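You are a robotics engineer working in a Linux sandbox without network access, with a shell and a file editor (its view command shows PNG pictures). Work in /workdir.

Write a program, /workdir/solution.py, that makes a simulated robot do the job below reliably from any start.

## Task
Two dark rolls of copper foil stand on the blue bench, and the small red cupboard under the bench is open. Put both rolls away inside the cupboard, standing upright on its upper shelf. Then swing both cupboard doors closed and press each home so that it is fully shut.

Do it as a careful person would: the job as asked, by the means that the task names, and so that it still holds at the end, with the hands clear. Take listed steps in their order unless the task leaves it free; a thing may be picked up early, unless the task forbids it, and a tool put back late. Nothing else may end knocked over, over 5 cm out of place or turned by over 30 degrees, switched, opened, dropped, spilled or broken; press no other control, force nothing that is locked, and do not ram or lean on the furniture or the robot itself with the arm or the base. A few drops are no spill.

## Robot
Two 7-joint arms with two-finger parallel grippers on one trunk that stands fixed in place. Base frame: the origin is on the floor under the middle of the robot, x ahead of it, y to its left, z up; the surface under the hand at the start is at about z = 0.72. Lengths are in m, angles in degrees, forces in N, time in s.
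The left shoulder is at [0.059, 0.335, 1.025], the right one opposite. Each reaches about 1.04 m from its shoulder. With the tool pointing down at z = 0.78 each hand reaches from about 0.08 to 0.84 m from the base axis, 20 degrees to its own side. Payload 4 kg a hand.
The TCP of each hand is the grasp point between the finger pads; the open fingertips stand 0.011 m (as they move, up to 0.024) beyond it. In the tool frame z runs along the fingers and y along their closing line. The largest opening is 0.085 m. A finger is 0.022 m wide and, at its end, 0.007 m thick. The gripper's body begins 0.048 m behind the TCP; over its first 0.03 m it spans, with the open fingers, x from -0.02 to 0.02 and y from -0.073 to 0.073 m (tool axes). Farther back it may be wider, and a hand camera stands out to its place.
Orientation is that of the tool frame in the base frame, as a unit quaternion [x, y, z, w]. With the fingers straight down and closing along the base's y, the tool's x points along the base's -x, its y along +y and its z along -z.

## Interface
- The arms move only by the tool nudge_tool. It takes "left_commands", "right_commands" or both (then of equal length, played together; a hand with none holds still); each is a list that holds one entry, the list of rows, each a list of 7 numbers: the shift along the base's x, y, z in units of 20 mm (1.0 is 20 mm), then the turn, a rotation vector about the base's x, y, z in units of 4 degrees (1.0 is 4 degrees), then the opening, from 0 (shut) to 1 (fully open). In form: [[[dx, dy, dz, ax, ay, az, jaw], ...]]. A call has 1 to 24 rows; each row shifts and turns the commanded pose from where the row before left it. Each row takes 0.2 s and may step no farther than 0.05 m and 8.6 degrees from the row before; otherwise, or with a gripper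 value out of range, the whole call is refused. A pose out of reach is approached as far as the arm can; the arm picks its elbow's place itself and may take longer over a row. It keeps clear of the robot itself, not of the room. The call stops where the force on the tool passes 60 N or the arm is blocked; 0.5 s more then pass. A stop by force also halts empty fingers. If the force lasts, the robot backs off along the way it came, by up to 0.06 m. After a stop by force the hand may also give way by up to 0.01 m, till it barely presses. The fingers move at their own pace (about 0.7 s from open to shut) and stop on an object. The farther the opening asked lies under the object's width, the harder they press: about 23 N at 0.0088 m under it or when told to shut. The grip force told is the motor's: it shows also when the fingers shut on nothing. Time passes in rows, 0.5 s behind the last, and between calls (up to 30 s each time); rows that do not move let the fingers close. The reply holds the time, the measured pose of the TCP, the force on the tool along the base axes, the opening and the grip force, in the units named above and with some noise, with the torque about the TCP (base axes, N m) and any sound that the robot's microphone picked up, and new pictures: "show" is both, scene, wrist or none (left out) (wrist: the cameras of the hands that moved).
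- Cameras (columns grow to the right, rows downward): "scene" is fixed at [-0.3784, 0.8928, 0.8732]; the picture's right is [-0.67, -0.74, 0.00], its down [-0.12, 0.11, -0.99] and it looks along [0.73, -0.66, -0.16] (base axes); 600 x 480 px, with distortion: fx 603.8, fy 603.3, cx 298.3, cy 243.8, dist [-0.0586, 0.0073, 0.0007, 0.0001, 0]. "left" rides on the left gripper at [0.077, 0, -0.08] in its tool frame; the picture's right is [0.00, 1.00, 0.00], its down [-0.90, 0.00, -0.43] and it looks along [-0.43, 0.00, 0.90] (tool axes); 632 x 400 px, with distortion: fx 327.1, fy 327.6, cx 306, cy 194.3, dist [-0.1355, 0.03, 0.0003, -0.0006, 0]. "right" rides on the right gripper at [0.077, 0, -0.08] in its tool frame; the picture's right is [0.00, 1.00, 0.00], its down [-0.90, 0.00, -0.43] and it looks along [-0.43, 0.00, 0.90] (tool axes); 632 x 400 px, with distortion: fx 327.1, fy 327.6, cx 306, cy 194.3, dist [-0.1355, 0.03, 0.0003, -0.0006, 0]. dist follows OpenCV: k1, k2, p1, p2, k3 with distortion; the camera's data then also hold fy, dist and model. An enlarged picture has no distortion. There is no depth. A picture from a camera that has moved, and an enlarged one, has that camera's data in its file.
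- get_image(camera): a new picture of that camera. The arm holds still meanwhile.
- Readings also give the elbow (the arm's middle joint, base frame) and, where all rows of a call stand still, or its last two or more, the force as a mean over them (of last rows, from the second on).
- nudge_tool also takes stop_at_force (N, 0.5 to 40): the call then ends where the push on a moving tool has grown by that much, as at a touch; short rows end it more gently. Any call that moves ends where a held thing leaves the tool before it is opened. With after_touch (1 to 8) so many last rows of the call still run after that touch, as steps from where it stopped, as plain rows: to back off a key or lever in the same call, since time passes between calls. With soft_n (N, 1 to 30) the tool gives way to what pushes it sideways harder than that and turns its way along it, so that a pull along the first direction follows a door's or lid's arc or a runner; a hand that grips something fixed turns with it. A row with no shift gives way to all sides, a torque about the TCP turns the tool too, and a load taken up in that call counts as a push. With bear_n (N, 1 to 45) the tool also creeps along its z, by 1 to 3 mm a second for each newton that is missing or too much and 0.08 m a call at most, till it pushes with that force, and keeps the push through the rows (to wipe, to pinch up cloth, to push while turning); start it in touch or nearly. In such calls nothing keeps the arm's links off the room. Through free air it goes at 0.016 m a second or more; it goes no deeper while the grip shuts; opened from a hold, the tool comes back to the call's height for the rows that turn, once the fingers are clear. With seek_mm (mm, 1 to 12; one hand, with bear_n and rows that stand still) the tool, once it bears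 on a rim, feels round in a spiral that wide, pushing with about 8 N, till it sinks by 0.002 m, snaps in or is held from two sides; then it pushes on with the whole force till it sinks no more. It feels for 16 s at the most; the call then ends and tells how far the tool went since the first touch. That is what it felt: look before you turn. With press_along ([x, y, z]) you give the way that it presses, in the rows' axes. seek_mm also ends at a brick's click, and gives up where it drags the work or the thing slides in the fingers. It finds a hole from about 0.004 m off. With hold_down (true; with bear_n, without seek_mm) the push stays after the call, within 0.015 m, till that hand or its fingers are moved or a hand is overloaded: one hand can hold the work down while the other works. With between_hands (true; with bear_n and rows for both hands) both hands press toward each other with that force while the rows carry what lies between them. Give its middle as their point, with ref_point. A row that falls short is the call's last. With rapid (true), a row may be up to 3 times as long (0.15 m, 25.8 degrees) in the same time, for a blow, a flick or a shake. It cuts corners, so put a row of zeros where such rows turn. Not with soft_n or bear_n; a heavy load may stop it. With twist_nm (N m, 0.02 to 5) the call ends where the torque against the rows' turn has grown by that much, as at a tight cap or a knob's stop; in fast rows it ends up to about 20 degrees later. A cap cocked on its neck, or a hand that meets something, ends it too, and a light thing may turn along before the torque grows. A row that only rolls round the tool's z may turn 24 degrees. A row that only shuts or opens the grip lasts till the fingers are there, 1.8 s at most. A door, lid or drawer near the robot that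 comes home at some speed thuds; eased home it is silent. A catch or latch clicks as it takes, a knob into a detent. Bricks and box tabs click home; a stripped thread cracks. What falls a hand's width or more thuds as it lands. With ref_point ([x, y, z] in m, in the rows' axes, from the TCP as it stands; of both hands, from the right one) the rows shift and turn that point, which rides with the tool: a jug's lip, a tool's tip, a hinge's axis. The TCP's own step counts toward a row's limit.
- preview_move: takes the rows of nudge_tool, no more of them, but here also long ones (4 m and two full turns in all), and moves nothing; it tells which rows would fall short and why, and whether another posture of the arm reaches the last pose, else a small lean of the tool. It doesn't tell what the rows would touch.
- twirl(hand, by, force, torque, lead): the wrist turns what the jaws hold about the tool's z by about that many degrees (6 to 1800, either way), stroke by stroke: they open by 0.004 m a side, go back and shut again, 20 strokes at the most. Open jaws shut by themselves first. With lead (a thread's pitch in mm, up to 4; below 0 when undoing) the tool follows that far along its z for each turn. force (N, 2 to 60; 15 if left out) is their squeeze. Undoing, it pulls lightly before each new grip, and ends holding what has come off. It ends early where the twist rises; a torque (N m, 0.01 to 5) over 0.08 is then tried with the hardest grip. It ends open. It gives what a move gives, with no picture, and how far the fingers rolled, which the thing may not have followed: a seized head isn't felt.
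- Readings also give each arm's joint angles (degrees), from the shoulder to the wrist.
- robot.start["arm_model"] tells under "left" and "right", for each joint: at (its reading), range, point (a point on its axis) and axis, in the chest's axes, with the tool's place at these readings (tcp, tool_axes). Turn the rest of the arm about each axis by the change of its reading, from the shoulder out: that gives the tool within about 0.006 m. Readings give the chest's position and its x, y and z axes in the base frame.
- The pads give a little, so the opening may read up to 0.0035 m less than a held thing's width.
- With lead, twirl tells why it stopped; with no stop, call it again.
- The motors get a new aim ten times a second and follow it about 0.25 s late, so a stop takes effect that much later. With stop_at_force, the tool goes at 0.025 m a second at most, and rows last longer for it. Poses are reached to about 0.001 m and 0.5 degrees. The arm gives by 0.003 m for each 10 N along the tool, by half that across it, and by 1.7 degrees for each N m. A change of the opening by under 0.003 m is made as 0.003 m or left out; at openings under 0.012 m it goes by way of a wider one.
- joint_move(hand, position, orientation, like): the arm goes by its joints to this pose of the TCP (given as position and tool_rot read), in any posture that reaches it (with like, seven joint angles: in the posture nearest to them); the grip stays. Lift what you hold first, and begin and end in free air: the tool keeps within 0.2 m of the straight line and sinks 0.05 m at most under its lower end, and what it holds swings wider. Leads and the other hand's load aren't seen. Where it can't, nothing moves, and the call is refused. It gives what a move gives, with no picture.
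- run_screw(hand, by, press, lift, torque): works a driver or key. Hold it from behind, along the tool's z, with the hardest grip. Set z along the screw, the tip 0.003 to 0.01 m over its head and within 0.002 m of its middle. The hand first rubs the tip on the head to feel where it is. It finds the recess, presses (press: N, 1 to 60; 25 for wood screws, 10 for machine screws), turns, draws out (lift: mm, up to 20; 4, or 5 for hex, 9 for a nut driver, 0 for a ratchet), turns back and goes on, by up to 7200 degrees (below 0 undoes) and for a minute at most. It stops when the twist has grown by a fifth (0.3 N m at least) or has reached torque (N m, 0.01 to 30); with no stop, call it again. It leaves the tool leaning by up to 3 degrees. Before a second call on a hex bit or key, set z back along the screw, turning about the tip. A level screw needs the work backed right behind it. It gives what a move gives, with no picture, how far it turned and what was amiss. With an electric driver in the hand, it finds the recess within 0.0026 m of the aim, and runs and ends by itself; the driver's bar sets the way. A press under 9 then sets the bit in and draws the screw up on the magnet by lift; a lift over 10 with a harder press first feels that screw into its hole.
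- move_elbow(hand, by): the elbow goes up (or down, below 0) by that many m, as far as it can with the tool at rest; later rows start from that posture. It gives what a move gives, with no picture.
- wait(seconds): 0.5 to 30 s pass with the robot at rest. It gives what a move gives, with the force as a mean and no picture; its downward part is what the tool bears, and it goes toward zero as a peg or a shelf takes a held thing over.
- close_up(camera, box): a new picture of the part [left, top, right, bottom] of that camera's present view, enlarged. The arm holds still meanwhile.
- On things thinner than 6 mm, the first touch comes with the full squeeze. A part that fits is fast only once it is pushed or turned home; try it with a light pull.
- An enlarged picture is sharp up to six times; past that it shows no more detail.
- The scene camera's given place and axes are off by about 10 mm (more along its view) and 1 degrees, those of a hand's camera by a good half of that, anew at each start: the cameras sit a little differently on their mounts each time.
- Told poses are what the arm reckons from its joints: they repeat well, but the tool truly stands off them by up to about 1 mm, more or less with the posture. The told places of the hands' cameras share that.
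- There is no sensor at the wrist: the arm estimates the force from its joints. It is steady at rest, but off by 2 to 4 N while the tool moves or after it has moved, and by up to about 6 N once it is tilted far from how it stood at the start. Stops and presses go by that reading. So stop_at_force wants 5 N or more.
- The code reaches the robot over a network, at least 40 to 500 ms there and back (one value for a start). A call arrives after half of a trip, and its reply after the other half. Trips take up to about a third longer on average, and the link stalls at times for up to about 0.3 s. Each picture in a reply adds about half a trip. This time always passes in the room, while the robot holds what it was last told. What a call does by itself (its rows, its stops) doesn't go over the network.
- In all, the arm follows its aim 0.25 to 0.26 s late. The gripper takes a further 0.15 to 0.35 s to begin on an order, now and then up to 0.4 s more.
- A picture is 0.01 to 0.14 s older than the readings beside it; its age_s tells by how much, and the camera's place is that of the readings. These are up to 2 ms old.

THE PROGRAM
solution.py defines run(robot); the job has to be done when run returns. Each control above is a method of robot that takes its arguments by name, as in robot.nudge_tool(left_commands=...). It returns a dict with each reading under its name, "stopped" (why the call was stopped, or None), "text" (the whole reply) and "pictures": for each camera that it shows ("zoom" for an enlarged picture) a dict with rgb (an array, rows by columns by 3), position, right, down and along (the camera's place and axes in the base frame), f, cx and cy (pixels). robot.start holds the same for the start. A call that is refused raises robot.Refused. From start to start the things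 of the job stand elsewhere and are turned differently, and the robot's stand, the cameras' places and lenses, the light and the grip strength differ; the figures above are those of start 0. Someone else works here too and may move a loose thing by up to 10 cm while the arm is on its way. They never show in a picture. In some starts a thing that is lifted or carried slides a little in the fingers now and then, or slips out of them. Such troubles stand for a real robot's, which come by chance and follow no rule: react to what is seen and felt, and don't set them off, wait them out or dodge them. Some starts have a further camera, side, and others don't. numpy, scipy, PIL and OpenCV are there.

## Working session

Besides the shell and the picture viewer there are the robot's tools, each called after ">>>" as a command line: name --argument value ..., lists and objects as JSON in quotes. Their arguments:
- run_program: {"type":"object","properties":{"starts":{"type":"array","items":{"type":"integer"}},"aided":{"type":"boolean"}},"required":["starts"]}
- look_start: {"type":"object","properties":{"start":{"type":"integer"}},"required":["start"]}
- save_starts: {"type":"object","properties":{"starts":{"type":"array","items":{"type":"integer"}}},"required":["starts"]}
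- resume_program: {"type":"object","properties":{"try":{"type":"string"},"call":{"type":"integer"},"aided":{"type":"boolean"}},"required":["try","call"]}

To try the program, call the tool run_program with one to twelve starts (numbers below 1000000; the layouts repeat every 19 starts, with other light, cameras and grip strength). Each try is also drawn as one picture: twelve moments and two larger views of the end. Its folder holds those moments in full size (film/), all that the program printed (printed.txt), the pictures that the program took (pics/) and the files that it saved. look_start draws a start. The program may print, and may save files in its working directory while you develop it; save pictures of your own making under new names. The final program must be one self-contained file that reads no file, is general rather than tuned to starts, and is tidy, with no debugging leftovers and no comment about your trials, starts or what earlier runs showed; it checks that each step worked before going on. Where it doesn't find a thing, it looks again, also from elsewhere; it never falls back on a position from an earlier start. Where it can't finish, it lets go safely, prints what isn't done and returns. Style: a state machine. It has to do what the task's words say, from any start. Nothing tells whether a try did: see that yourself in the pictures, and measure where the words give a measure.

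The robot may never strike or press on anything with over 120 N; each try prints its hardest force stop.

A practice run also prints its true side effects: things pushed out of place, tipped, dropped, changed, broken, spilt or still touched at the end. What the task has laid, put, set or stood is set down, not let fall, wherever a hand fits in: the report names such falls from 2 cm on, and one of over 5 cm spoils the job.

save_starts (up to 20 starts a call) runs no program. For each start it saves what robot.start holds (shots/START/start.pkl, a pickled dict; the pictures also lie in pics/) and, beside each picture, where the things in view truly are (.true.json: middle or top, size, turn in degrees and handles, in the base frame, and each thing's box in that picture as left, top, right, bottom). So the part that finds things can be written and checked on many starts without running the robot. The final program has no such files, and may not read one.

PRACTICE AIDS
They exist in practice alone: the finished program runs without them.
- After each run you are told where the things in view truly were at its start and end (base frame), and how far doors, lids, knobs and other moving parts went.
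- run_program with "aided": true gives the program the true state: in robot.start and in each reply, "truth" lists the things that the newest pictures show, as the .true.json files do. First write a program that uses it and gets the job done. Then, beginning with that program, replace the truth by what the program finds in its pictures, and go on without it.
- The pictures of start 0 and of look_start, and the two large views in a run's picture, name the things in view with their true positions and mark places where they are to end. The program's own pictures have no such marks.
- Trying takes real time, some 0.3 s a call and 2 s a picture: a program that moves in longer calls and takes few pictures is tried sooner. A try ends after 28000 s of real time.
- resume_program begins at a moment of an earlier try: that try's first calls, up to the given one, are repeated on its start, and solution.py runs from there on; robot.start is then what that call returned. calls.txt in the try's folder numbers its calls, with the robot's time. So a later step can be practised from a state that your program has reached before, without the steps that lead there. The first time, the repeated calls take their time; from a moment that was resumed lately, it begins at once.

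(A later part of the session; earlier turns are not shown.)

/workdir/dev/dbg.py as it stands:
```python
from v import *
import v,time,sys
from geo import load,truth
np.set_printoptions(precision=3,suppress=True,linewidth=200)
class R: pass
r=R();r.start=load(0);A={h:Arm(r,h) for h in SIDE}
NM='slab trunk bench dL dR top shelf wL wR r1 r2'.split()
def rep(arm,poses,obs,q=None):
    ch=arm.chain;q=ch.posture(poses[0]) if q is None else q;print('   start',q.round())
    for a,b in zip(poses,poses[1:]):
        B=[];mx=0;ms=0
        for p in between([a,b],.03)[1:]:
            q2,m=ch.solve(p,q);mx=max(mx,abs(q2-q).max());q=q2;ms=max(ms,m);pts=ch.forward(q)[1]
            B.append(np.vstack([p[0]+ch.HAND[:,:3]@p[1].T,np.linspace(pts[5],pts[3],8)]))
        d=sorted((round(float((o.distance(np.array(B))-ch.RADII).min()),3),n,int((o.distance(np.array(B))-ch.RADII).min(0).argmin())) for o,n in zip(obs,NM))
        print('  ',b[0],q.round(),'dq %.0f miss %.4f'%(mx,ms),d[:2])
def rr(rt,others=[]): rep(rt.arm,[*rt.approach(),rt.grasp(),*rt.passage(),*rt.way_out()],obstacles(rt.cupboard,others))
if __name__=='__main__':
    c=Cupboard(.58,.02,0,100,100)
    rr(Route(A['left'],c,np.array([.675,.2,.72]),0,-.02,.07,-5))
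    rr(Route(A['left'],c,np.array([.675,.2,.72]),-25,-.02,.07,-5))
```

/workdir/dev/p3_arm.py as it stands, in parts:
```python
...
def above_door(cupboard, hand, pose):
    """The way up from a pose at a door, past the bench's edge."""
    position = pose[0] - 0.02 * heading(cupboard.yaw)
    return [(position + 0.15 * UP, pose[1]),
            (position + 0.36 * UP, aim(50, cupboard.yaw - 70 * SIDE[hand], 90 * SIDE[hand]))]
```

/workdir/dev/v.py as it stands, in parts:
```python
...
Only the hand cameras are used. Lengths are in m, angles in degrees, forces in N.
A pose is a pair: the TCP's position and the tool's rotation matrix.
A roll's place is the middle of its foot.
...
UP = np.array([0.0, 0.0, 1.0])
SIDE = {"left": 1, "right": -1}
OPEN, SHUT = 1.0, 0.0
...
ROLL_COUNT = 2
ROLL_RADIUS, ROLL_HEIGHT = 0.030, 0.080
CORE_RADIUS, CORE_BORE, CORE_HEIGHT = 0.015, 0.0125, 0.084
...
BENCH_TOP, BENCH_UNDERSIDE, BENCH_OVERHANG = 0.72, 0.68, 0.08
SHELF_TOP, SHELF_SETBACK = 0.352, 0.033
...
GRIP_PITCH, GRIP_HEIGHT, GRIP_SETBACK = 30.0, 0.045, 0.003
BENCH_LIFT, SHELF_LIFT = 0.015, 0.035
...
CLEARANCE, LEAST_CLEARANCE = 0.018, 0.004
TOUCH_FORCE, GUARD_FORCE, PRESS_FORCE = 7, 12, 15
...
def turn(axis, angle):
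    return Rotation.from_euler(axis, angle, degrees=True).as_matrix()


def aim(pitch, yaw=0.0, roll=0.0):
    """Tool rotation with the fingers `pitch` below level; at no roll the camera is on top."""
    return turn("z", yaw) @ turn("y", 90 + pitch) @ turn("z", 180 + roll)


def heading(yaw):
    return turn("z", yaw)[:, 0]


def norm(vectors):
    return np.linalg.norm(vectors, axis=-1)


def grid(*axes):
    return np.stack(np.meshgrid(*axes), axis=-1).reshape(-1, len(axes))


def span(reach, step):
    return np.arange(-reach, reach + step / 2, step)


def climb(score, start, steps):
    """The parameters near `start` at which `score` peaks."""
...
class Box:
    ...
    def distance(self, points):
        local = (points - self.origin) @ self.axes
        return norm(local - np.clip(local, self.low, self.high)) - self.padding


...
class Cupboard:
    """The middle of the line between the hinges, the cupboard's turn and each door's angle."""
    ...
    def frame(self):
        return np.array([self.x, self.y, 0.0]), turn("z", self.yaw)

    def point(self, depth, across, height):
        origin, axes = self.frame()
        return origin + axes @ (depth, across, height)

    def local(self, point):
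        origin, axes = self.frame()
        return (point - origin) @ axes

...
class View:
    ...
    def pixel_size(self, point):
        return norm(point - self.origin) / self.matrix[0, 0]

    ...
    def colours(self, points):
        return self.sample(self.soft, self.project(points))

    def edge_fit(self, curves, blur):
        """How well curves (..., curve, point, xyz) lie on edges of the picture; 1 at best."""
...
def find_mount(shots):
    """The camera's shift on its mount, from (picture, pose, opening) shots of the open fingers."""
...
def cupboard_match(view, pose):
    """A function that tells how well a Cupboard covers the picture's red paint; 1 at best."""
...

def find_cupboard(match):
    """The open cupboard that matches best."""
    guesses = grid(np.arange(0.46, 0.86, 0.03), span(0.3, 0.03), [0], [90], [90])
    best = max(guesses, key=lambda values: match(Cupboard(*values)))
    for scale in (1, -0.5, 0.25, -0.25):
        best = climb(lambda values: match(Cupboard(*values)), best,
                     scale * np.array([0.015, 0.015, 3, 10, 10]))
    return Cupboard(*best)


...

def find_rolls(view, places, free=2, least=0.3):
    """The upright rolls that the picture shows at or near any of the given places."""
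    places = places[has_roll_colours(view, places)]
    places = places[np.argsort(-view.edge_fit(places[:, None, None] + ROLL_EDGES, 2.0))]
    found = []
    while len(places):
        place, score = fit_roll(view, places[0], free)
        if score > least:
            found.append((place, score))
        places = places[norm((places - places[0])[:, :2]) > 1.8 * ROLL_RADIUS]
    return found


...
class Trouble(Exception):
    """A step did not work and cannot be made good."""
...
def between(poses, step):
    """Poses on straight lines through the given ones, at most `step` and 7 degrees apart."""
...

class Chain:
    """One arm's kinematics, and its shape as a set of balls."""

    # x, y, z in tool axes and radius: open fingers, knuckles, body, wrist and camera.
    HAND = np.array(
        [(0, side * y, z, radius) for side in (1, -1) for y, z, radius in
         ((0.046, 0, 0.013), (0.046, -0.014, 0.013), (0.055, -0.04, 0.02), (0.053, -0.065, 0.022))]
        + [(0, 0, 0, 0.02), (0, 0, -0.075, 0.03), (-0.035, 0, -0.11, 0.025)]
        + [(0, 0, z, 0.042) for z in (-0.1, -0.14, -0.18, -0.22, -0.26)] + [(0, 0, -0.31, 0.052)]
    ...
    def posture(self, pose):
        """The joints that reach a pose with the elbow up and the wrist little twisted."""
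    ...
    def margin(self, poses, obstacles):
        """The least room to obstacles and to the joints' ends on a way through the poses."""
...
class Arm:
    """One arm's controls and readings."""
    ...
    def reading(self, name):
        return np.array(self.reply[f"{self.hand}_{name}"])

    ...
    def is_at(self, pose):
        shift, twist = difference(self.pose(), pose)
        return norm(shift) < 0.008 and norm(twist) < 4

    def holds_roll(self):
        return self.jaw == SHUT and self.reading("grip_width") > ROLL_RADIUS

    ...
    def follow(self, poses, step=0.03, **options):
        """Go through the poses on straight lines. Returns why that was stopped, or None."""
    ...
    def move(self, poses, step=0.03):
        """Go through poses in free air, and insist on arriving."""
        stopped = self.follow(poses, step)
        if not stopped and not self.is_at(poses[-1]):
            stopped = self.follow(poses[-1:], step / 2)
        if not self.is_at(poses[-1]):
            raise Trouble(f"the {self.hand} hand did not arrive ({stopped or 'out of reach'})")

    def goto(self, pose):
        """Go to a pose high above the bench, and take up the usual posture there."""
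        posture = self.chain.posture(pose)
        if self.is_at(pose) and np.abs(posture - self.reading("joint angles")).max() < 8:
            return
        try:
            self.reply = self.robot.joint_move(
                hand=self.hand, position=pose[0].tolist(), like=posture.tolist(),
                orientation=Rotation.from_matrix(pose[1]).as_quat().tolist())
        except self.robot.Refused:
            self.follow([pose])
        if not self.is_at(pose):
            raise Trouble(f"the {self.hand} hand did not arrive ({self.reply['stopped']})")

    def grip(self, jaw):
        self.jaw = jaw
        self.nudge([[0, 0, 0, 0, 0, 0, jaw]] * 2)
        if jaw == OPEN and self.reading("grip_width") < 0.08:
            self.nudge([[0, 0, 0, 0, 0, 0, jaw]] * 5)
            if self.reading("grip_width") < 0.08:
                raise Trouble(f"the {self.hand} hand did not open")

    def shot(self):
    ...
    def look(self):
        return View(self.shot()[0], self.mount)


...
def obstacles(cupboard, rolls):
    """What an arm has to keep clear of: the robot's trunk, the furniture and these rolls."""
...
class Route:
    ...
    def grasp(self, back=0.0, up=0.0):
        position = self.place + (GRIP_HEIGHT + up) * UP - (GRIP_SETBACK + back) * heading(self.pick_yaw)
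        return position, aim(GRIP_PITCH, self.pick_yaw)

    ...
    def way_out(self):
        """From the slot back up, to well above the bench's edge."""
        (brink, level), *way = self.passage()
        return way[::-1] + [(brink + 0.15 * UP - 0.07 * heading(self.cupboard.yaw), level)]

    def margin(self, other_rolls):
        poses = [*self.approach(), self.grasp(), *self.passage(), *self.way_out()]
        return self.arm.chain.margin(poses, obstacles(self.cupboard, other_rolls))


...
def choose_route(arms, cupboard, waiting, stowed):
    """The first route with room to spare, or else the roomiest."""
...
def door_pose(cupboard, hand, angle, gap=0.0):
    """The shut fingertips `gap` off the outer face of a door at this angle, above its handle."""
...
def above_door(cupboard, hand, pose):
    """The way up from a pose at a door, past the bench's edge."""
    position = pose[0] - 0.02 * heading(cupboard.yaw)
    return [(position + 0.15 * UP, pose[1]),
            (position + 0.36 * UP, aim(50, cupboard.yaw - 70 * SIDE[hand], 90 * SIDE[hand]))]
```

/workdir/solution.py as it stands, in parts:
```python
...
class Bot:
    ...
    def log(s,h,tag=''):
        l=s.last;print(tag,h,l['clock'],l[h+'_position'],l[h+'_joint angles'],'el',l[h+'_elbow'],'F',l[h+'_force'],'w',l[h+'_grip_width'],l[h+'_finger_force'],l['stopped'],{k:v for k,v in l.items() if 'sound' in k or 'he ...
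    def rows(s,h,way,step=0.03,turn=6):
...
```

```bash
cd /workdir/dev; cat > p2_roll.py <<'E'
def circle(radius, height, count=32):
    angles = np.linspace(0, 2 * np.pi, count + 1)
    return np.column_stack([radius * np.cos(angles), radius * np.sin(angles), 0 * angles + height])


ROLL_EDGES = np.array([circle(ROLL_RADIUS, ROLL_HEIGHT), circle(CORE_RADIUS, CORE_HEIGHT),
                       circle(CORE_BORE, CORE_HEIGHT)])


def has_roll_colours(view, places):
    """For each place, whether the picture shows a pale core there amid copper or its glare."""
    r, g, b = view.colours(places[:, None] + circle(0.008, ROLL_HEIGHT, 6))
    core = (r > 0.95 * g) & (g > 0.5 * r) & (b > 0.2 * r) & (b < 0.86 * r)
    r, g, b = view.colours(places[:, None] + circle(0.022, ROLL_HEIGHT, 10))
    foil = (r > 1.1 * np.maximum(g, b)) | (r > 200)
    return (core.mean(axis=1) > 0.6) & (foil.mean(axis=1) > 0.4)


def fit_roll(view, place, free):
    """The place near the given one whose roll fits best, moved along the first `free` axes."""
    moved, fixed = place[:free], place[free:]
    pixel = view.pixel_size(place + ROLL_HEIGHT * UP) * np.array([1, 1, 3])[:free]
    for blur in (2.0, 1.0):
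        moved = climb(lambda part: view.edge_fit(np.r_[part, fixed] + ROLL_EDGES, blur),
                      moved, blur * pixel)
    return np.r_[moved, fixed]


def find_rolls(view, places):
    """The upright rolls that the picture shows among these places, the clearest first."""
    free = 3 if np.ptp(places[:, 2]) > 0 else 2
    places = places[has_roll_colours(view, places)]
    places = places[np.argsort(-view.edge_fit(places[:, None, None] + ROLL_EDGES, 2.0))]
    found = []
    while len(places):
        place = fit_roll(view, places[0], free)
        if view.edge_fit(place + ROLL_EDGES, 1.0) > 0.31:
            found = merge(found, [place])
        places = places[norm((places - places[0])[:, :2]) > 1.5 * ROLL_RADIUS]
    return found


def nearest(rolls, place, within):
    """The roll nearest to a place, or None if there is none within that distance."""
    close = [roll for roll in rolls if norm(roll - place) < within]
    return min(close, key=lambda roll: norm(roll - place), default=None)


def merge(rolls, more):
    return rolls + [roll for roll in more if nearest(rolls, roll, 1.5 * ROLL_RADIUS) is None]


E
cat > p4_job.py <<'E'
# ----------------------------------------------------------------- the job

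class State(Enum):
    CALIBRATE = auto()
    FIND_CUPBOARD = auto()
    FIND_ROLLS = auto()
    APPROACH = auto()
    GRIP = auto()
    CARRY_TO_EDGE = auto()
    PUT_BACK = auto()
    CARRY_INSIDE = auto()
    SET_DOWN = auto()
    CHECK_SHELF = auto()
    MOVE_FARTHER_IN = auto()
    WITHDRAW = auto()
    SWING_DOOR = auto()
    PRESS_DOOR = auto()
    CHECK_DOORS = auto()
    GIVE_UP = auto()
    FINISH = auto()


class Job:
    """The state machine. Each state has a method of its name, which returns the next state."""

    MOST_VISITS = 14

    def __init__(self, robot):
        self.robot = robot
        self.arms = [Arm(robot, hand) for hand in SIDE]
        self.arm = self.arms[0]      # the arm at work
        self.way_out = []            # its way up from under the bench, while it is there
        self.cupboard = None
        self.route = None
        self.waiting = []            # rolls on the bench
        self.stowed = []             # rolls seen upright on the shelf
        self.open_doors = list(SIDE)

    def run(self):
        state, visits = State.CALIBRATE, Counter()
        while state is not None:
            visits[state] += 1
            try:
                if visits[state] > self.MOST_VISITS:
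                    raise Trouble("too many attempts")
                state = getattr(self, state.name.lower())()
            except (Trouble, self.robot.Refused) as trouble:
                print(f"{state.name}: {trouble}")
                state = None if state in (State.GIVE_UP, State.FINISH) else State.GIVE_UP
        self.report()

    # States: looking around.

    def calibrate(self):
        """Raise the hands, and find how each camera sits from the fingers in its pictures."""
        for arm in self.arms:
            position, rotation = arm.pose()
            arm.move([(np.r_[position[:2], max(position[2], 1.03)], rotation)])
            arm.grip(OPEN)
        for arm in self.arms:
            shots = [arm.shot()]
            for pose in (arm.parked, arm.ready):
                arm.goto(pose)
                shots.append(arm.shot())
                mount, score = find_mount(shots)
                if score > 0.3:
                    arm.mount = mount
                    break
        return State.FIND_CUPBOARD

    def find_cupboard(self):
        """Look down into the gap before the bench with each hand in turn."""
        for x, y in ((0.42, 0.0), (0.42, 0.15), (0.42, -0.15), (0.52, 0.0)):
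            matches = [self.look_at_cupboard(arm, np.array([x, y - 0.03 * arm.side, 0.91]))
                       for arm in self.arms]
            cupboard = find_cupboard(lambda guess: sum(match(guess) for match in matches))
            if min(match(cupboard) for match in matches) > 0.75:
                self.cupboard = cupboard
                return State.FIND_ROLLS
        raise Trouble("the cupboard was not found")

    def find_rolls(self):
        """Look over the bench, from further places until all rolls are seen, and plan a route."""
        missing = ROLL_COUNT - len(self.stowed)
        shifts = ((0, 0), (-0.05, 0.12), (0.08, 0.05), (-0.05, -0.06))
        arms = sorted(self.arms, key=lambda arm: arm is not self.arm)
        self.waiting = []
        for (ahead, outward), arm in itertools.product(shifts, arms):
            position, rotation = arm.ready
            arm.goto((position + (ahead, outward * arm.side, 0), rotation))
            arm.grip(OPEN)
            self.waiting = merge(self.waiting, self.rolls_on_bench(arm))
            if len(self.waiting) >= missing:
                break
        if not self.waiting:
            raise Trouble("no further roll stands on the bench")
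        self.route = choose_route(self.arms, self.cupboard, self.waiting, self.stowed)
        return State.APPROACH

    # States: one roll.

    def approach(self):
        """Come down around the roll, looking on the way whether the rolls still stand there."""
        route, arm = self.route, self.use(self.route.arm)
        arm.goto(route.approach()[0])
        for _ in range(4):
            seen = self.rolls_on_bench(arm)
            place = nearest(seen, route.place, 0.025)
            if place is None or len(merge(self.waiting, seen)) > len(self.waiting):
                break
            route.place = place
            if arm.is_at(route.approach()[1]):
                stopped = arm.follow([route.grasp()], 0.005, stop_at_force=GUARD_FORCE)
                return State.WITHDRAW if stopped else State.GRIP
            arm.move(route.approach()[1:])
        return State.WITHDRAW

    def grip(self):
        return State.CARRY_TO_EDGE if self.take_hold() else State.WITHDRAW

    def carry_to_edge(self):
        """Carry the roll low over the bench, and go on only if it still sits well in the hand."""
        arm, seated = self.arm, self.route.grasp()[0] - self.route.place
        position, rotation = arm.pose()
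        stopped = arm.follow([(position + BENCH_LIFT * UP, rotation), self.route.passage()[0]])
        place = None if stopped else self.roll_in_hand()
        if place is None or norm(arm.pose()[0] - place - seated) > 0.009:
            return State.PUT_BACK
        return State.CARRY_INSIDE

    def put_back(self):
        """Stand a badly held roll on the bench, to take it afresh."""
        if self.arm.holds_roll():
            self.stand_roll_on(BENCH_TOP)
        return State.WITHDRAW

    def carry_inside(self):
        arm, passage = self.arm, self.route.passage()
        self.way_out = self.route.way_out()
        stopped = arm.follow(passage[1:], 0.045)
        if not arm.holds_roll():
            print("The roll slipped out of the hand.")
            return State.CHECK_SHELF
        if stopped and self.cupboard.local(arm.pose()[0])[0] < SHELF_SETBACK + 0.01:
            raise Trouble(f"the way into the cupboard is blocked ({stopped})")
        return State.SET_DOWN

    def set_down(self):
        self.stand_roll_on(SHELF_TOP)
        return State.CHECK_SHELF

    def check_shelf(self):
        """Look from the cupboard's mouth whether one more roll stands upright on the shelf."""
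        arm, passage = self.arm, self.route.passage()
        if self.cupboard.local(arm.pose()[0])[0] < -0.02:
            arm.move(rest_of(passage[:-1], arm.pose()))
        shelf = self.cupboard.places((SHELF_SETBACK, 0.3), 0.17, SHELF_TOP, 0.0025)
        for pose in (passage[-2], passage[-3]):
            arm.move([pose], 0.02)
            arm.grip(OPEN)
            new = merge(self.stowed, find_rolls(arm.look(), shelf))[len(self.stowed):]
            if new:
                self.route.place = nearest(new, passage[-1][0], np.inf)
                if self.cupboard.local(self.route.place)[0] < SHELF_SETBACK + ROLL_RADIUS + 0.01:
                    return State.MOVE_FARTHER_IN
                self.stowed.append(self.route.place)
                break
        return State.WITHDRAW

    def move_farther_in(self):
        """Take up a roll that stands at the shelf's edge and bring it to its slot."""
        route = self.route
        route.pick_yaw = self.cupboard.yaw + route.stow_yaw
        way = [route.grasp(back=0.07, up=0.02), route.grasp()]
        if self.arm.chain.margin(way, obstacles(self.cupboard, self.stowed)) < LEAST_CLEARANCE:
            raise Trouble("a roll at the shelf's edge cannot be reached")
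        self.arm.move(way, 0.015)
        if not self.take_hold():
            self.arm.move(way[:1], 0.015)
            return State.CHECK_SHELF
        self.arm.follow([route.grasp(up=BENCH_LIFT), route.passage()[-1]], 0.015)
        return State.SET_DOWN if self.arm.holds_roll() else State.CHECK_SHELF

    def withdraw(self):
        self.leave()
        return State.FIND_ROLLS if len(self.stowed) < ROLL_COUNT else State.SWING_DOOR

    # States: the doors.

    def swing_door(self):
        """Reach down outside a door with the hand of its side and push it along its arc."""
        hand, cupboard = self.open_doors[0], self.cupboard
        arm = self.use(next(arm for arm in self.arms if arm.hand == hand))
        angle = max(getattr(cupboard, hand), 60)
        outside = door_pose(cupboard, hand, angle, 0.035)
        entry = above_door(cupboard, hand, outside)
        arc = [door_pose(cupboard, hand, at) for at in np.linspace(angle, 5, 12)]
        arm.grip(SHUT)
        arm.goto(entry[-1])
        self.way_out = arc[::-1] + [outside] + entry
        arm.move([entry[0], outside], 0.02)
        arm.move(arc, 0.01)
        return State.PRESS_DOOR

    def press_door(self):
        """Press the door home: it must push back, level with the cupboard's front."""
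        arm, cupboard = self.arm, self.cupboard
        for _ in range(3):
            pressed = arm.follow([door_pose(cupboard, arm.hand, 0, -0.02)], 0.002,
                                 stop_at_force=PRESS_FORCE)
            proud = (door_pose(cupboard, arm.hand, 0)[0] - arm.pose()[0]) @ heading(cupboard.yaw)
            arm.move([door_pose(cupboard, arm.hand, 0, 0.025)], 0.015)
            if pressed and proud < 0.008:
                self.open_doors.remove(arm.hand)
                break
        back = [door_pose(cupboard, arm.hand, angle, 0.01) for angle in (5, 30, 65)]
        self.way_out = back + above_door(cupboard, arm.hand, back[-1])
        self.leave()
        if arm.hand in self.open_doors:
            raise Trouble(f"the {arm.hand} door does not go home")
        return State.SWING_DOOR if self.open_doors else State.CHECK_DOORS

    def check_doors(self):
        """See that both doors stay shut with the hands off them."""
        lookout = self.cupboard.point(-0.2, -0.08 * self.arm.side, 0.91)
        match = self.look_at_cupboard(self.arm, lookout)
        shut = replace(self.cupboard, left=0, right=0)
        angles = {hand: max(range(0, 106, 2), key=lambda at: match(replace(shut, **{hand: at})))
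                  for hand in SIDE}
        self.cupboard = replace(shut, **angles)
        self.open_doors = [hand for hand in SIDE if angles[hand] > 10]
        return State.SWING_DOOR if self.open_doors else State.FINISH

    # States: the end.

    def give_up(self):
        """Stand a held roll on the shelf if it is over it, else on the bench, and come away."""
        arm = self.arm
        if arm.holds_roll():
            depth, _, height = self.cupboard.local(arm.pose()[0])
            over_shelf = depth > SHELF_SETBACK + 0.01 and height < BENCH_UNDERSIDE
            if self.way_out and not over_shelf:
                arm.move(rest_of(self.route.passage()[::-1], arm.pose()))
                self.way_out = []
            self.stand_roll_on(SHELF_TOP if over_shelf else BENCH_TOP)
        self.leave()
        return State.FINISH

    def finish(self):
        self.use(self.arm).goto(self.arm.parked)
        return None

    def report(self):
        undone = [f"the {hand} door is not shut" for hand in self.open_doors]
        if len(self.stowed) < ROLL_COUNT:
            undone.insert(0, f"only {len(self.stowed)} of {ROLL_COUNT} rolls stand on the shelf")
        print("Not done: " + "; ".join(undone) if undone else "Both rolls stowed, both doors shut.")

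    # Steps that several states share.

    def use(self, arm):
        """Make room for this arm by parking the other."""
        for other in self.arms:
            if other is not arm:
                other.goto(other.parked)
        self.arm = arm
        return arm

    def leave(self):
        """Bring the working hand up into free air above the bench."""
        arm = self.arm
        if self.way_out:
            arm.move(rest_of(self.way_out, arm.pose()))
            self.way_out = []
        position, rotation = arm.pose()
        if position[2] < BENCH_TOP + 0.18:
            arm.move([(np.r_[position[:2], BENCH_TOP + 0.2], rotation)], 0.02)

    def look_at_cupboard(self, arm, position):
        self.use(arm).goto((position, aim(48, -10 * arm.side)))
        arm.grip(SHUT)
        return cupboard_match(arm.look(), arm.pose())

    def rolls_on_bench(self, arm):
        bench = self.cupboard.places((-BENCH_OVERHANG, 0.35), 0.6, BENCH_TOP, 0.003)
        return find_rolls(arm.look(), bench)

    def roll_in_hand(self):
        """The place of the roll between the fingers, or None."""
        expected = self.arm.pose()[0] - GRIP_HEIGHT * UP
        shifts = grid(span(0.024, 0.0015), span(0.012, 0.0015), np.arange(-0.044, 0.015, 0.004))
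        return nearest(find_rolls(self.arm.look(), expected + shifts), expected, 0.05)

    def take_hold(self):
        """Centre the open fingers on the roll between them and shut them. Tells if that worked."""
        arm, route, place = self.arm, self.route, self.roll_in_hand()
        if place is None:
            return False
        route.place = np.r_[place[:2], route.place[2]]
        if norm(route.grasp()[0] - arm.pose()[0]) > 0.002:
            arm.move([route.grasp()], 0.005)
        arm.grip(SHUT)
        if abs(arm.reading("grip_width") - 2 * ROLL_RADIUS) < 0.006:
            return True
        arm.grip(OPEN)
        return False

    def stand_roll_on(self, level):
        """Lower the roll until the surface at this level bears it, and let go."""
        arm = self.arm
        position, rotation = arm.pose()
        lowest = np.r_[position[:2], level + GRIP_HEIGHT - 0.012], rotation
        for _ in range(3):
            arm.follow([lowest], 0.0025, stop_at_force=TOUCH_FORCE)
            if not arm.holds_roll():
                return
            place = self.roll_in_hand()
            foot = arm.pose()[0][2] - GRIP_HEIGHT if place is None else place[2]
            if foot < level + 0.004:
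                break
        arm.grip(OPEN)


def run(robot):
    Job(robot).run()
E
python3 - <<'E'
s=open('p3_arm.py').read()
s=s.replace('''class Chain:''','''def rest_of(way, pose):
    """What is left of a way for a tool that stands somewhere along it."""
    gaps = [min(norm(position - pose[0]) for position, _ in between([start, end], 0.01))
            for start, end in zip(way, way[1:])]
    return way[1 + int(np.argmin(gaps)):]


class Chain:''')
s=s.replace('''    def grip(self, jaw):
        self.jaw = jaw
        self.nudge([[0, 0, 0, 0, 0, 0, jaw]] * 2)
        if jaw == OPEN and self.reading("grip_width") < 0.08:
            self.nudge([[0, 0, 0, 0, 0, 0, jaw]] * 5)
            if self.reading("grip_width") < 0.08:
                raise Trouble(f"the {self.hand} hand did not open")
''','''    def shut(self):
        self.jaw = SHUT
        self.nudge([[0, 0, 0, 0, 0, 0, SHUT]] * 2)

    def open(self):
        self.jaw = OPEN
        for _ in range(3):
            if self.reading("grip_width") > 0.083:
                return
            self.nudge([[0, 0, 0, 0, 0, 0, OPEN]] * 2)
        raise Trouble(f"the {self.hand} hand did not open")
''')
open('p3_arm.py','w').write(s)
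s=open('p4_job.py').read()
s=s.replace('.grip(OPEN)','.open()').replace('.grip(SHUT)','.shut()')
open('p4_job.py','w').write(s)
s=open('p0_head.py').read()
s=s.replace('''    def local(self, point):''','''    def places(self, depths, reach, height, step):
        """A level grid of points between two depths, and up to `reach` to either side."""
        origin, axes = self.frame()
        return origin + grid(np.arange(*depths, step), span(reach, step), [height]) @ axes.T

    def local(self, point):''')
open('p0_head.py','w').write(s)
s=open('p2_roll.py').read()
s=s.replace("np.ptp(places[:, 2]) > 0 else","np.ptp(places[:, 2]) > 0.001 else")
open('p2_roll.py','w').write(s)
E
cat > trace.py <<'E'


def _install_trace():
    import pickle
    np.set_printoptions(precision=4, suppress=True, linewidth=220)
    lines, shots = [], []
    def say(*a):
        lines.append(" ".join(str(x) for x in a))
    def wrap_state(name):
        f = getattr(Job, name)
        def g(self):
            say("==", name, self.arm.hand, self.arm.reply["clock"])
            r = f(self)
            if name == "calibrate": say("  mounts", [a.mount for a in self.arms])
            if name in ("find_cupboard", "check_doors"): say("  ", np.array(list(vars(self.cupboard).values())))
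            if name == "find_rolls":
                t = self.route; say("  waiting", self.waiting, "route", t.arm.hand, t.place, round(t.pick_yaw), t.lane, t.slot, t.stow_yaw)
            if name == "check_shelf": say("  stowed", self.stowed)
            return r
        setattr(Job, name, g)
    for s in State: wrap_state(s.name.lower())
    nudge, shot, fr, goto = Arm.nudge, Arm.shot, find_rolls, Arm.goto
    def show(self, what):
        say("    ", what, self.hand[0], self.reply["clock"], self.reading("position"), self.reading("joint angles").round(), "F", self.reading("force"), "w", self.reading("grip_width"), self.reading("finger_force"), (self.reply["stopped"] or "")[:75], self.reply.get("heard", ""))
    def n2(self, rows, **o):
        r = nudge(self, rows, **o); show(self, f"n{len(rows)}"); return r
    def g2(self, pose):
        before = self.reply
        try: goto(self, pose)
        finally:
            if self.reply is not before: show(self, "jm")
    def s2(self):
        r = shot(self); shots.append((len(lines), self.hand, self.mount, *r)); say("     shot", len(shots) - 1); return r
    def f2(view, places):
        r = fr(view, places); say("     rolls", [(p, round(float(view.edge_fit(p + ROLL_EDGES, 1.0)), 2)) for p in r]); return r
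    Arm.nudge, Arm.shot, Arm.goto = n2, s2, g2
    globals()["find_rolls"] = f2
    plain = globals()["run"]
    def run2(robot):
        try: plain(robot)
        finally:
            open("trace.txt", "w").write("\n".join(lines) + "\n"); pickle.dump(shots, open("shots.pkl", "wb"))
    globals()["run"] = run2


_install_trace()
E
cat > build.sh <<'E'
cd /workdir/dev
cat p0_head.py p1_view.py p2_roll.py p3_arm.py p4_job.py > v.py
if [ "$1" = final ]; then cp v.py ../solution.py; else cat v.py trace.py > ../solution.py; fi
E
sh build.sh
cat > t_door.py <<'E'
from dbg import *
for px in(.58,.68):
  for cy in(-.1,.02,.13):
    c=Cupboard(px,cy,0,100,100)
    for h,arm in A.items():
        outside=door_pose(c,h,100,.035);en=above_door(c,h,outside);arc=[door_pose(c,h,a) for a in np.linspace(100,5,12)]
        back=[door_pose(c,h,a,.01) for a in(5,30,65)]
        P=[en[1],en[0],outside]+arc+[door_pose(c,h,0,-.005)]+back+above_door(c,h,back[-1])
        lk=(c.point(-.2,-.08*arm.side,.91),aim(48,-10*arm.side))
        print(px,cy,h,round(arm.chain.margin(P,obstacles(c,[])[:3]),3),arm.chain.posture(en[1]).round(),arm.chain.posture(lk).round(),round(arm.chain.margin([lk],obstacles(c,[])[:3]),3))
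rep(arm,P[:4]+P[-7:],obstacles(c,[])[:3])
for arm in A.values():
    for x,y in ((0.42, 0.0), (0.42, 0.15), (0.42, -0.15), (0.52, 0.0)): print(arm.chain.posture((np.array([x,y-.03*arm.side,.91]),aim(48,-10*arm.side))).round())
for a,o in ((0, 0), (-0.05, 0.12), (0.08, 0.05), (-0.05, -0.06)): print(arm.chain.posture((arm.ready[0]+(a,o*arm.side,0),arm.ready[1])).round())
print(arm.chain.posture(arm.parked).round())
E
python3 t_door.py
```

```text
0.58 -0.1 left -inf [ -7.  15.   0. 130. 117. -45.  38.] [  76.   38.    0.   95. -120.  -45.   70.] 0.004
0.58 -0.1 right -inf [ -40.   23.    0.  116.  -42.   64. -133.] [ 67.  21.   0. 131. -92. -34.  44.] 0.055
0.58 0.02 left -inf [-29.  19.   0. 124. 131. -57.  44.] [  72.   27.    0.  118. -105.  -38.   55.] 0.043
0.58 0.02 right -inf [-22.  17.   0. 127. 126. -53.  43.] [  74.   31.    0.  111. -111.  -40.   60.] 0.027
0.58 0.13 left -inf [ -43.   25.    0.  113.  -40.   67. -132.] [ 64.  19.   0. 136. -87. -33.  40.] 0.037
0.58 0.13 right -inf [ -1.  14.   0. 131. 114. -42.  36.] [  77.   41.    0.   89. -123.  -47.   74.] 0.002
0.68 -0.1 left 0.031 [ -5.  25.   0. 113. 122. -48.  28.] [  66.   41.    0.   88. -121.  -40.   81.] 0.056
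0.68 -0.1 right 0.031 [-32.  31.   0. 101. 136. -65.  37.] [ 52.  25.   0. 122. -87. -26.  53.] 0.091
0.68 0.02 left -inf [-22.  28.   0. 108. 131. -58.  35.] [  59.   31.    0.  110. -104.  -31.   66.] 0.081
0.68 0.02 right -inf [-17.  26.   0. 110. 128. -55.  33.] [  61.   34.    0.  103. -110.  -34.   71.] 0.07
0.68 0.13 left 0.031 [-35.  33.   0.  98. 138. -68.  38.] [ 48.  23.   0. 126. -79. -25.  48.] 0.075
0.68 0.13 right 0.031 [ -1.  24.   0. 114. 120. -45.  26.] [  67.   44.    0.   82. -125.  -43.   85.] 0.056
   start [ -1.  24.   0. 114. 120. -45.  26.]
   [ 0.512 -0.15   0.727] [-19.  67.  -9. 117.  82. -52.  95.] dq 12 miss 0.0000 [(0.068, 'bench', 8), (0.203, 'slab', 18)]
   [ 0.532 -0.15   0.577] [-17.  88.  -8.  98.  82. -53.  99.] dq 4 miss 0.0000 [(0.049, 'bench', 10), (0.204, 'slab', 18)]
   [ 0.526 -0.116  0.577] [-14.  89. -10. 100.  76. -52. 103.] dq 3 miss 0.0000 [(0.061, 'bench', 10), (0.202, 'slab', 16)]
   [0.642 0.082 0.551] [ 13. 104. -33.  82.  12. -63. 126.] dq 9 miss 0.0000 [(0.028, 'bench', 3), (0.172, 'slab', 16)]
   [0.66  0.085 0.55 ] [ 14. 104. -34.  78.  10. -62. 126.] dq 4 miss 0.0000 [(0.035, 'bench', 3), (0.185, 'slab', 16)]
   [0.632 0.082 0.551] [ 13. 104. -33.  83.  12. -65. 126.] dq 5 miss 0.0000 [(0.033, 'bench', 3), (0.162, 'slab', 16)]
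   [0.573 0.05  0.558] [  7. 101. -28.  96.  22. -67. 126.] dq 5 miss 0.0000 [(0.034, 'bench', 3), (0.136, 'slab', 16)]
   [ 0.523 -0.03   0.567] [ -4.  96. -17. 106.  44. -62. 121.] dq 6 miss 0.0000 [(0.052, 'bench', 2), (0.136, 'slab', 16)]
   [ 0.503 -0.03   0.717] [ -5.  76. -22. 126.  36. -62. 123.] dq 4 miss 0.0000 [(0.063, 'bench', 0), (0.134, 'slab', 16)]
   [ 0.503 -0.03   0.927] [-26.  48. -70. 111.  48.  21.  97.] dq 16 miss 0.0001 [(0.081, 'bench', 8), (0.179, 'slab', 18)]
[ 64.  26.   0. 120. -99. -33.  55.]
[ 48.  16.  -0. 142. -64. -27.  31.]
[  72.   39.    0.   93. -120.  -43.   74.]
[ 52.  31.   0. 110. -99. -27.  67.]
[ 64.  26.   0. 120. -99. -33.  55.]
[  72.   39.    0.   93. -120.  -43.   74.]
[ 48.  16.  -0. 142. -64. -27.  31.]
[ 52.  31.   0. 110. -99. -27.  67.]
[ 21.   2.   0. 107.  27.  32. -38.]
[ -1.  -7.   1. 116.  -3.  28.   5.]
[  9.  11.  -0.  97.  13.  29. -18.]
[ 35.   0.   0. 109.  39.  39. -58.]
[-33.  -1.   2. 135.  23. -10. -20.]
```

```bash
cd /workdir/dev; python3 - <<'E'
s=open('p3_arm.py').read()
s=s.replace("(position + 0.36 * UP, aim(50, cupboard.yaw - 70 * SIDE[hand], 90 * SIDE[hand]))","(position + 0.35 * UP, aim(25, cupboard.yaw - 70 * SIDE[hand], 90 * SIDE[hand]))")
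open('p3_arm.py','w').write(s)
s=open('p4_job.py').read()
s=s.replace("aim(48, -10 * arm.side)","aim(48, -18 * arm.side)").replace("point(-0.2, -0.08 * self.arm.side, 0.91)","point(-0.18, -0.06 * self.arm.side, 0.91)").replace("((0.42, 0.0), (0.42, 0.15), (0.42, -0.15), (0.52, 0.0))","((0.42, 0.0), (0.45, 0.13), (0.45, -0.13), (0.52, 0.0))")
open('p4_job.py','w').write(s)
s=open('t_door.py').read()
s=s.replace("-.2,-.08*","-.18,-.06*").replace("-10*arm","-18*arm").split("rep(arm")[0]
open('t_door.py','w').write(s)
E
sh build.sh; python3 t_door.py
```

```text
0.58 -0.1 left -inf [-24.  35.   0. 138.  97. -66.  82.] [  72.   34.    0.  103. -111.  -35.   70.] 0.028
0.58 -0.1 right 0.031 [-51.  41.   0. 115. 128. -79.  69.] [ 57.  18.  -0. 136. -71. -27.  37.] 0.035
0.58 0.02 left 0.008 [-42.  38.   0. 126. 118. -72.  74.] [ 65.  24.   0. 124. -90. -29.  51.] 0.072
0.58 0.02 right -inf [-37.  36.   0. 130. 112. -70.  77.] [ 68.  28.   0. 118. -98. -31.  58.] 0.056
0.58 0.13 left 0.031 [-53.  42.   0. 110. 130. -82.  67.] [ 54.  16.  -0. 140. -62. -26.  32.] 0.018
0.58 0.13 right -inf [-18.  35.   0. 140.  91. -65.  84.] [  73.   37.    0.   97. -115.  -37.   75.] 0.021
0.68 -0.1 left 0.031 [-18.  39.   0. 121.  97. -66.  68.] [  60.   38.    0.   95. -115.  -29.   84.] 0.076
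0.68 -0.1 right 0.031 [-41.  46.   0. 101. 121. -80.  59.] [ 42.  24.  -1. 125. -64. -18.  44.] 0.079
0.68 0.02 left 0.031 [-33.  42.   0. 111. 113. -74.  62.] [ 52.  29.   0. 115. -89. -21.  63.] 0.108
0.68 0.02 right 0.031 [-28.  41.   0. 115. 108. -71.  64.] [ 55.  32.   0. 109. -99. -24.  71.] 0.095
0.68 0.13 left 0.031 [-44.  47.   0.  96. 123. -83.  57.] [ 38.  22.  -1. 129. -53. -18.  36.] 0.065
0.68 0.13 right 0.031 [-13.  39.   0. 122.  93. -65.  69.] [  62.   41.    0.   89. -119.  -32.   88.] 0.072
```

```bash
cd /workdir/dev; cat > t_door2.py <<'E'
from dbg import *
c=Cupboard(.58,-.03,0,100,100);h='left';arm=A[h]
outside=door_pose(c,h,100,.035);en=above_door(c,h,outside);arc=[door_pose(c,h,a) for a in np.linspace(100,5,4)]
back=[door_pose(c,h,a,.01) for a in(5,30,65)]
P=[en[1],en[0],outside]+arc+[door_pose(c,h,0,-.005)]+back+above_door(c,h,back[-1])
rep(arm,P,obstacles(c,[])[:3])
for pitch,yaw,p1 in itertools.product((25,35,45),(-70,-85),(0,1)):
    res=[]
    for px,cy in itertools.product((.58,.68),(-.13,-.03,.05,.13)):
        c=Cupboard(px,cy,0,100,100)
        def ab(pose):
            p=pose[0]-[.02,0,0];R=aim(pitch,yaw,90);return [(p+.15*UP,R if p1 else pose[1]),(p+.35*UP,R)]
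        outside=door_pose(c,h,100,.035);en=ab(outside);arc=[door_pose(c,h,a) for a in np.linspace(100,5,4)]
        back=[door_pose(c,h,a,.01) for a in(5,30,65)]
        P=[en[1],en[0],outside]+arc+[door_pose(c,h,0,-.005)]+back+ab(back[-1])
        res.append(arm.chain.margin(P,obstacles(c,[])[:3]))
    print(pitch,yaw,p1,np.array(res))
E
python3 t_door2.py
```

```text
   start [-36.  36.   0. 132. 111. -69.  77.]
   [0.412 0.25  0.727] [-34.  67.  -0. 127.  95. -57. 106.] dq 5 miss 0.0000 [(0.068, 'bench', 8), (0.105, 'slab', 20)]
   [0.432 0.25  0.577] [-32.  89.  -1. 108.  92. -57. 110.] dq 4 miss 0.0000 [(0.049, 'bench', 10), (0.104, 'slab', 20)]
   [0.426 0.216 0.577] [-30.  90.  -4. 111.  86. -55. 115.] dq 3 miss 0.0000 [(0.061, 'bench', 10), (0.103, 'slab', 16)]
   [0.424 0.13  0.568] [-27. 102. -14. 119.  58. -62. 139.] dq 10 miss 0.0001 [(0.047, 'slab', 16), (0.067, 'bench', 6)]
   [0.468 0.057 0.56 ] [-17. 111. -27. 115.  40. -72. 147.] dq 7 miss 0.0000 [(0.04, 'slab', 16), (0.048, 'bench', 6)]
   [0.542 0.018 0.551] [-10. 116. -39. 103.  28. -75. 147.] dq 4 miss 0.0000 [(0.031, 'bench', 7), (0.05, 'slab', 16)]
   [0.56  0.015 0.55 ] [ -9. 116. -41. 101.  27. -74. 147.] dq 3 miss 0.0000 [(0.035, 'bench', 7), (0.085, 'slab', 16)]
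   [0.532 0.018 0.551] [-10. 116. -39. 105.  29. -77. 148.] dq 4 miss 0.0000 [(0.033, 'bench', 7), (0.063, 'slab', 16)]
   [0.473 0.05  0.558] [-16. 113. -29. 114.  37. -74. 148.] dq 3 miss 0.0000 [(0.034, 'bench', 7), (0.036, 'slab', 16)]
   [0.423 0.13  0.567] [-27. 103. -14. 119.  58. -63. 140.] dq 6 miss 0.0000 [(0.036, 'slab', 16), (0.052, 'bench', 6)]
   [0.403 0.13  0.717] [-27.  86. -18. 142.  49. -67. 146.] dq 4 miss 0.0000 [(0.035, 'slab', 16), (0.063, 'bench', 4)]
   [0.403 0.13  0.917] [-45.  46. -42. 142.  80. -36.  94.] dq 13 miss 0.0083 [(0.08, 'slab', 20), (0.081, 'bench', 8)]
25 -70 0 [ -inf  -inf 0.018 0.031 0.031 0.031 0.031 0.031]
25 -70 1 [0.007 0.012 0.03  0.031 0.031 0.031 0.031 0.031]
25 -85 0 [ -inf  -inf 0.027 0.031 0.031 0.031 0.031 0.031]
25 -85 1 [0.031 0.03  0.024 0.03  0.031 0.031 0.031 0.031]
35 -70 0 [ -inf  -inf  -inf 0.027 0.031  -inf 0.031 0.031]
35 -70 1 [0.018 0.015 0.025 0.026 0.031 0.031 0.031 0.031]
35 -85 0 [ -inf  -inf  -inf 0.028  -inf  -inf 0.031 0.031]
35 -85 1 [0.031  -inf 0.016 0.022 0.031 0.031 0.031 0.031]
45 -70 0 [0.001  -inf  -inf 0.022  -inf  -inf  -inf 0.031]
45 -70 1 [0.026 0.022 0.018  -inf 0.031 0.031  -inf 0.031]
45 -85 0 [ -inf  -inf  -inf 0.023  -inf  -inf  -inf 0.031]
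45 -85 1 [0.031 0.017  -inf  -inf  -inf  -inf 0.031 0.031]
```

```bash
cd /workdir/dev; python3 - <<'E'
s=open('p3_arm.py').read()
a=s.index("    position = pose[0] - 0.02 * heading")
s=s[:a]+'''    position = pose[0] - 0.02 * heading(cupboard.yaw)
    sideways = aim(25, cupboard.yaw - 85 * SIDE[hand], 90 * SIDE[hand])
    return [(position + rise * UP, sideways) for rise in (0.15, 0.36)]


'''
open('p3_arm.py','w').write(s)
E
sh build.sh; python3 t_door.py | cut -c1-60
```

```text
0.58 -0.1 left 0.031 [-21.  36.   0. 124. 114. -72.  71.] [ 
0.58 -0.1 right 0.027 [ -45.   44.    0.  103.  -44.   89. -
0.58 0.02 left 0.024 [-37.  40.   0. 113. 129. -81.  67.] [ 
0.58 0.02 right 0.028 [-33.  38.   0. 118. 125. -78.  68.] [
0.58 0.13 left 0.03 [ -48.   45.    0.   98.  -42.   92. -11
0.58 0.13 right 0.031 [-17.  36.   0. 126. 109. -70.  71.] [
0.68 -0.1 left 0.031 [-17.  42.   0. 106. 113. -75.  58.] [ 
0.68 -0.1 right 0.031 [-38.  50.   0.  86. 130. -92.  54.] [
0.68 0.02 left 0.031 [-30.  46.   0.  96. 125. -85.  56.] [ 
0.68 0.02 right 0.031 [-26.  45.   0. 100. 121. -81.  57.] [
0.68 0.13 left 0.031 [-40.  52.   0.  82. 132. -95.  54.] [ 
0.68 0.13 right 0.031 [-13.  42.   0. 108. 110. -73.  58.] [
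```

>>> run_program --starts '[0,13]'

```text
start 0: the program ran to its end; ended at 239 s after 81 calls; force stops 0; side effects: none; picture: runs/007_start0/film.png
truly, at the start (base frame, m): roll of copper foil middle [0.675, 0.201, 0.762], turned -23.0 degrees; roll of copper foil middle [0.673, -0.243, 0.762], turned -160.0 degrees; left red cupboard door middle [0.483, 0.222, 0.341], turned to 100.0 degrees (shut 0.0, open 105.0); right red cupboard door middle [0.483, -0.182, 0.341], turned to 100.0 degrees (shut 0.0, open 105.0); bench scale tare button middle [0.804, -0.295, 0.739], slid to -0.0 (shut 0.0, open 0.002); masking tape middle [0.66, 0.002, 0.652], turned -78.0 degrees; bench scale middle [0.89, -0.24, 0.729], turned -90.0 degrees; masking tape middle [0.66, 0.169, 0.652], turned -77.0 degrees; pliers middle [0.872, -0.083, 0.728], turned 5.0 degrees; untrimmed flask shell middle [0.852, -0.513, 0.903], turned -110.0 degrees; gasket ring middle [0.825, 0.2, 0.728]; gasket ring middle [0.822, 0.12, 0.727]; gasket ring middle [0.829, 0.042, 0.727]; gasket pick middle [0.807, 0.348, 0.728], turned -86.0 degrees
truly, at the end (base frame, m): roll of copper foil middle [0.681, -0.047, 0.394], turned -152.0 degrees; left red cupboard door middle [0.589, 0.117, 0.341], turned to -0.0 degrees (shut 0.0, open 105.0); right red cupboard door middle [0.589, -0.077, 0.341], turned to -0.0 degrees (shut 0.0, open 105.0); trimmed flask shell middle [0.662, 0.856, 0.903], turned 60.0 degrees; sprue middle [0.86, -0.49, 1.102], turned -110.0 degrees; untrimmed flask shell middle [0.852, -0.513, 0.903], turned -110.0 degrees
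truly, parts that move: left red cupboard door turns from 0 (shut) to 105 (open) degrees: 100 at the start, -0 to 100 on the way, -0 at the end; right red cupboard door turns from 0 (shut) to 105 (open) degrees: 100 at the start, 0 to 100 on the way, -0 at the end; bench scale tare button slides from 0 (shut) to 2 (open) mm: -0 at the start, -0 to -0 on the way, -0 at the end; power switch of the foil press turns from 0 (shut) to 90 (open) degrees: 90 at the start, 90 to 90 on the way, 90 at the end; heat switch of the foil press turns from 0 (shut) to 90 (open) degrees: 90 at the start, 90 to 90 on the way, 90 at the end; dwell switch of the foil press turns from 0 (shut) to 90 (open) degrees: 0 at the start, 0 to 0 on the way, 0 at the end; stop button of the foil press slides from 0 (shut) to 6 (open) mm: -0 at the start, -0 to -0 on the way, -0 at the end; stamp button of the foil press slides from 0 (shut) to 6 (open) mm: -0 at the start, -0 to -0 on the way, -0 at the end
Both rolls stowed, both doors shut.

start 13: the program ran to its end; ended at 287 s after 99 calls; force stops 0; side effects: none; picture: runs/007_start13/film.png
truly, at the start (base frame, m): roll of copper foil middle [0.583, 0.264, 0.762], turned -98.0 degrees; roll of copper foil middle [0.609, -0.304, 0.762], turned -167.0 degrees; left red cupboard door middle [0.533, 0.222, 0.341], turned to 100.0 degrees (shut 0.0, open 105.0); right red cupboard door middle [0.533, -0.182, 0.341], turned to 100.0 degrees (shut 0.0, open 105.0); bench scale tare button middle [0.854, -0.295, 0.739], slid to -0.0 (shut 0.0, open 0.002); untrimmed flask shell middle [0.902, -0.513, 0.903], turned -110.0 degrees
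truly, at the end (base frame, m): roll of copper foil middle [0.73, 0.094, 0.394], turned -123.0 degrees; roll of copper foil middle [0.729, -0.046, 0.394], turned -147.0 degrees; left red cupboard door middle [0.639, 0.117, 0.341], turned to -0.0 degrees (shut 0.0, open 105.0); right red cupboard door middle [0.639, -0.077, 0.341], turned to -0.0 degrees (shut 0.0, open 105.0); trimmed flask shell middle [0.712, 0.856, 0.903], turned 60.0 degrees
truly, parts that move: left red cupboard door turns from 0 (shut) to 105 (open) degrees: 100 at the start, -0 to 100 on the way, -0 at the end; right red cupboard door turns from 0 (shut) to 105 (open) degrees: 100 at the start, 0 to 100 on the way, -0 at the end; bench scale tare button slides from 0 (shut) to 2 (open) mm: -0 at the start, -0 to -0 on the way, -0 at the end; stamp button of the foil press slides from 0 (shut) to 6 (open) mm: -0 at the start, -0 to -0 on the way, -0 at the end; dwell switch of the foil press turns from 0 (shut) to 90 (open) degrees: 0 at the start, 0 to 0 on the way, 0 at the end; stop button of the foil press slides from 0 (shut) to 6 (open) mm: -0 at the start, -0 to -0 on the way, -0 at the end
Both rolls stowed, both doors shut.
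```

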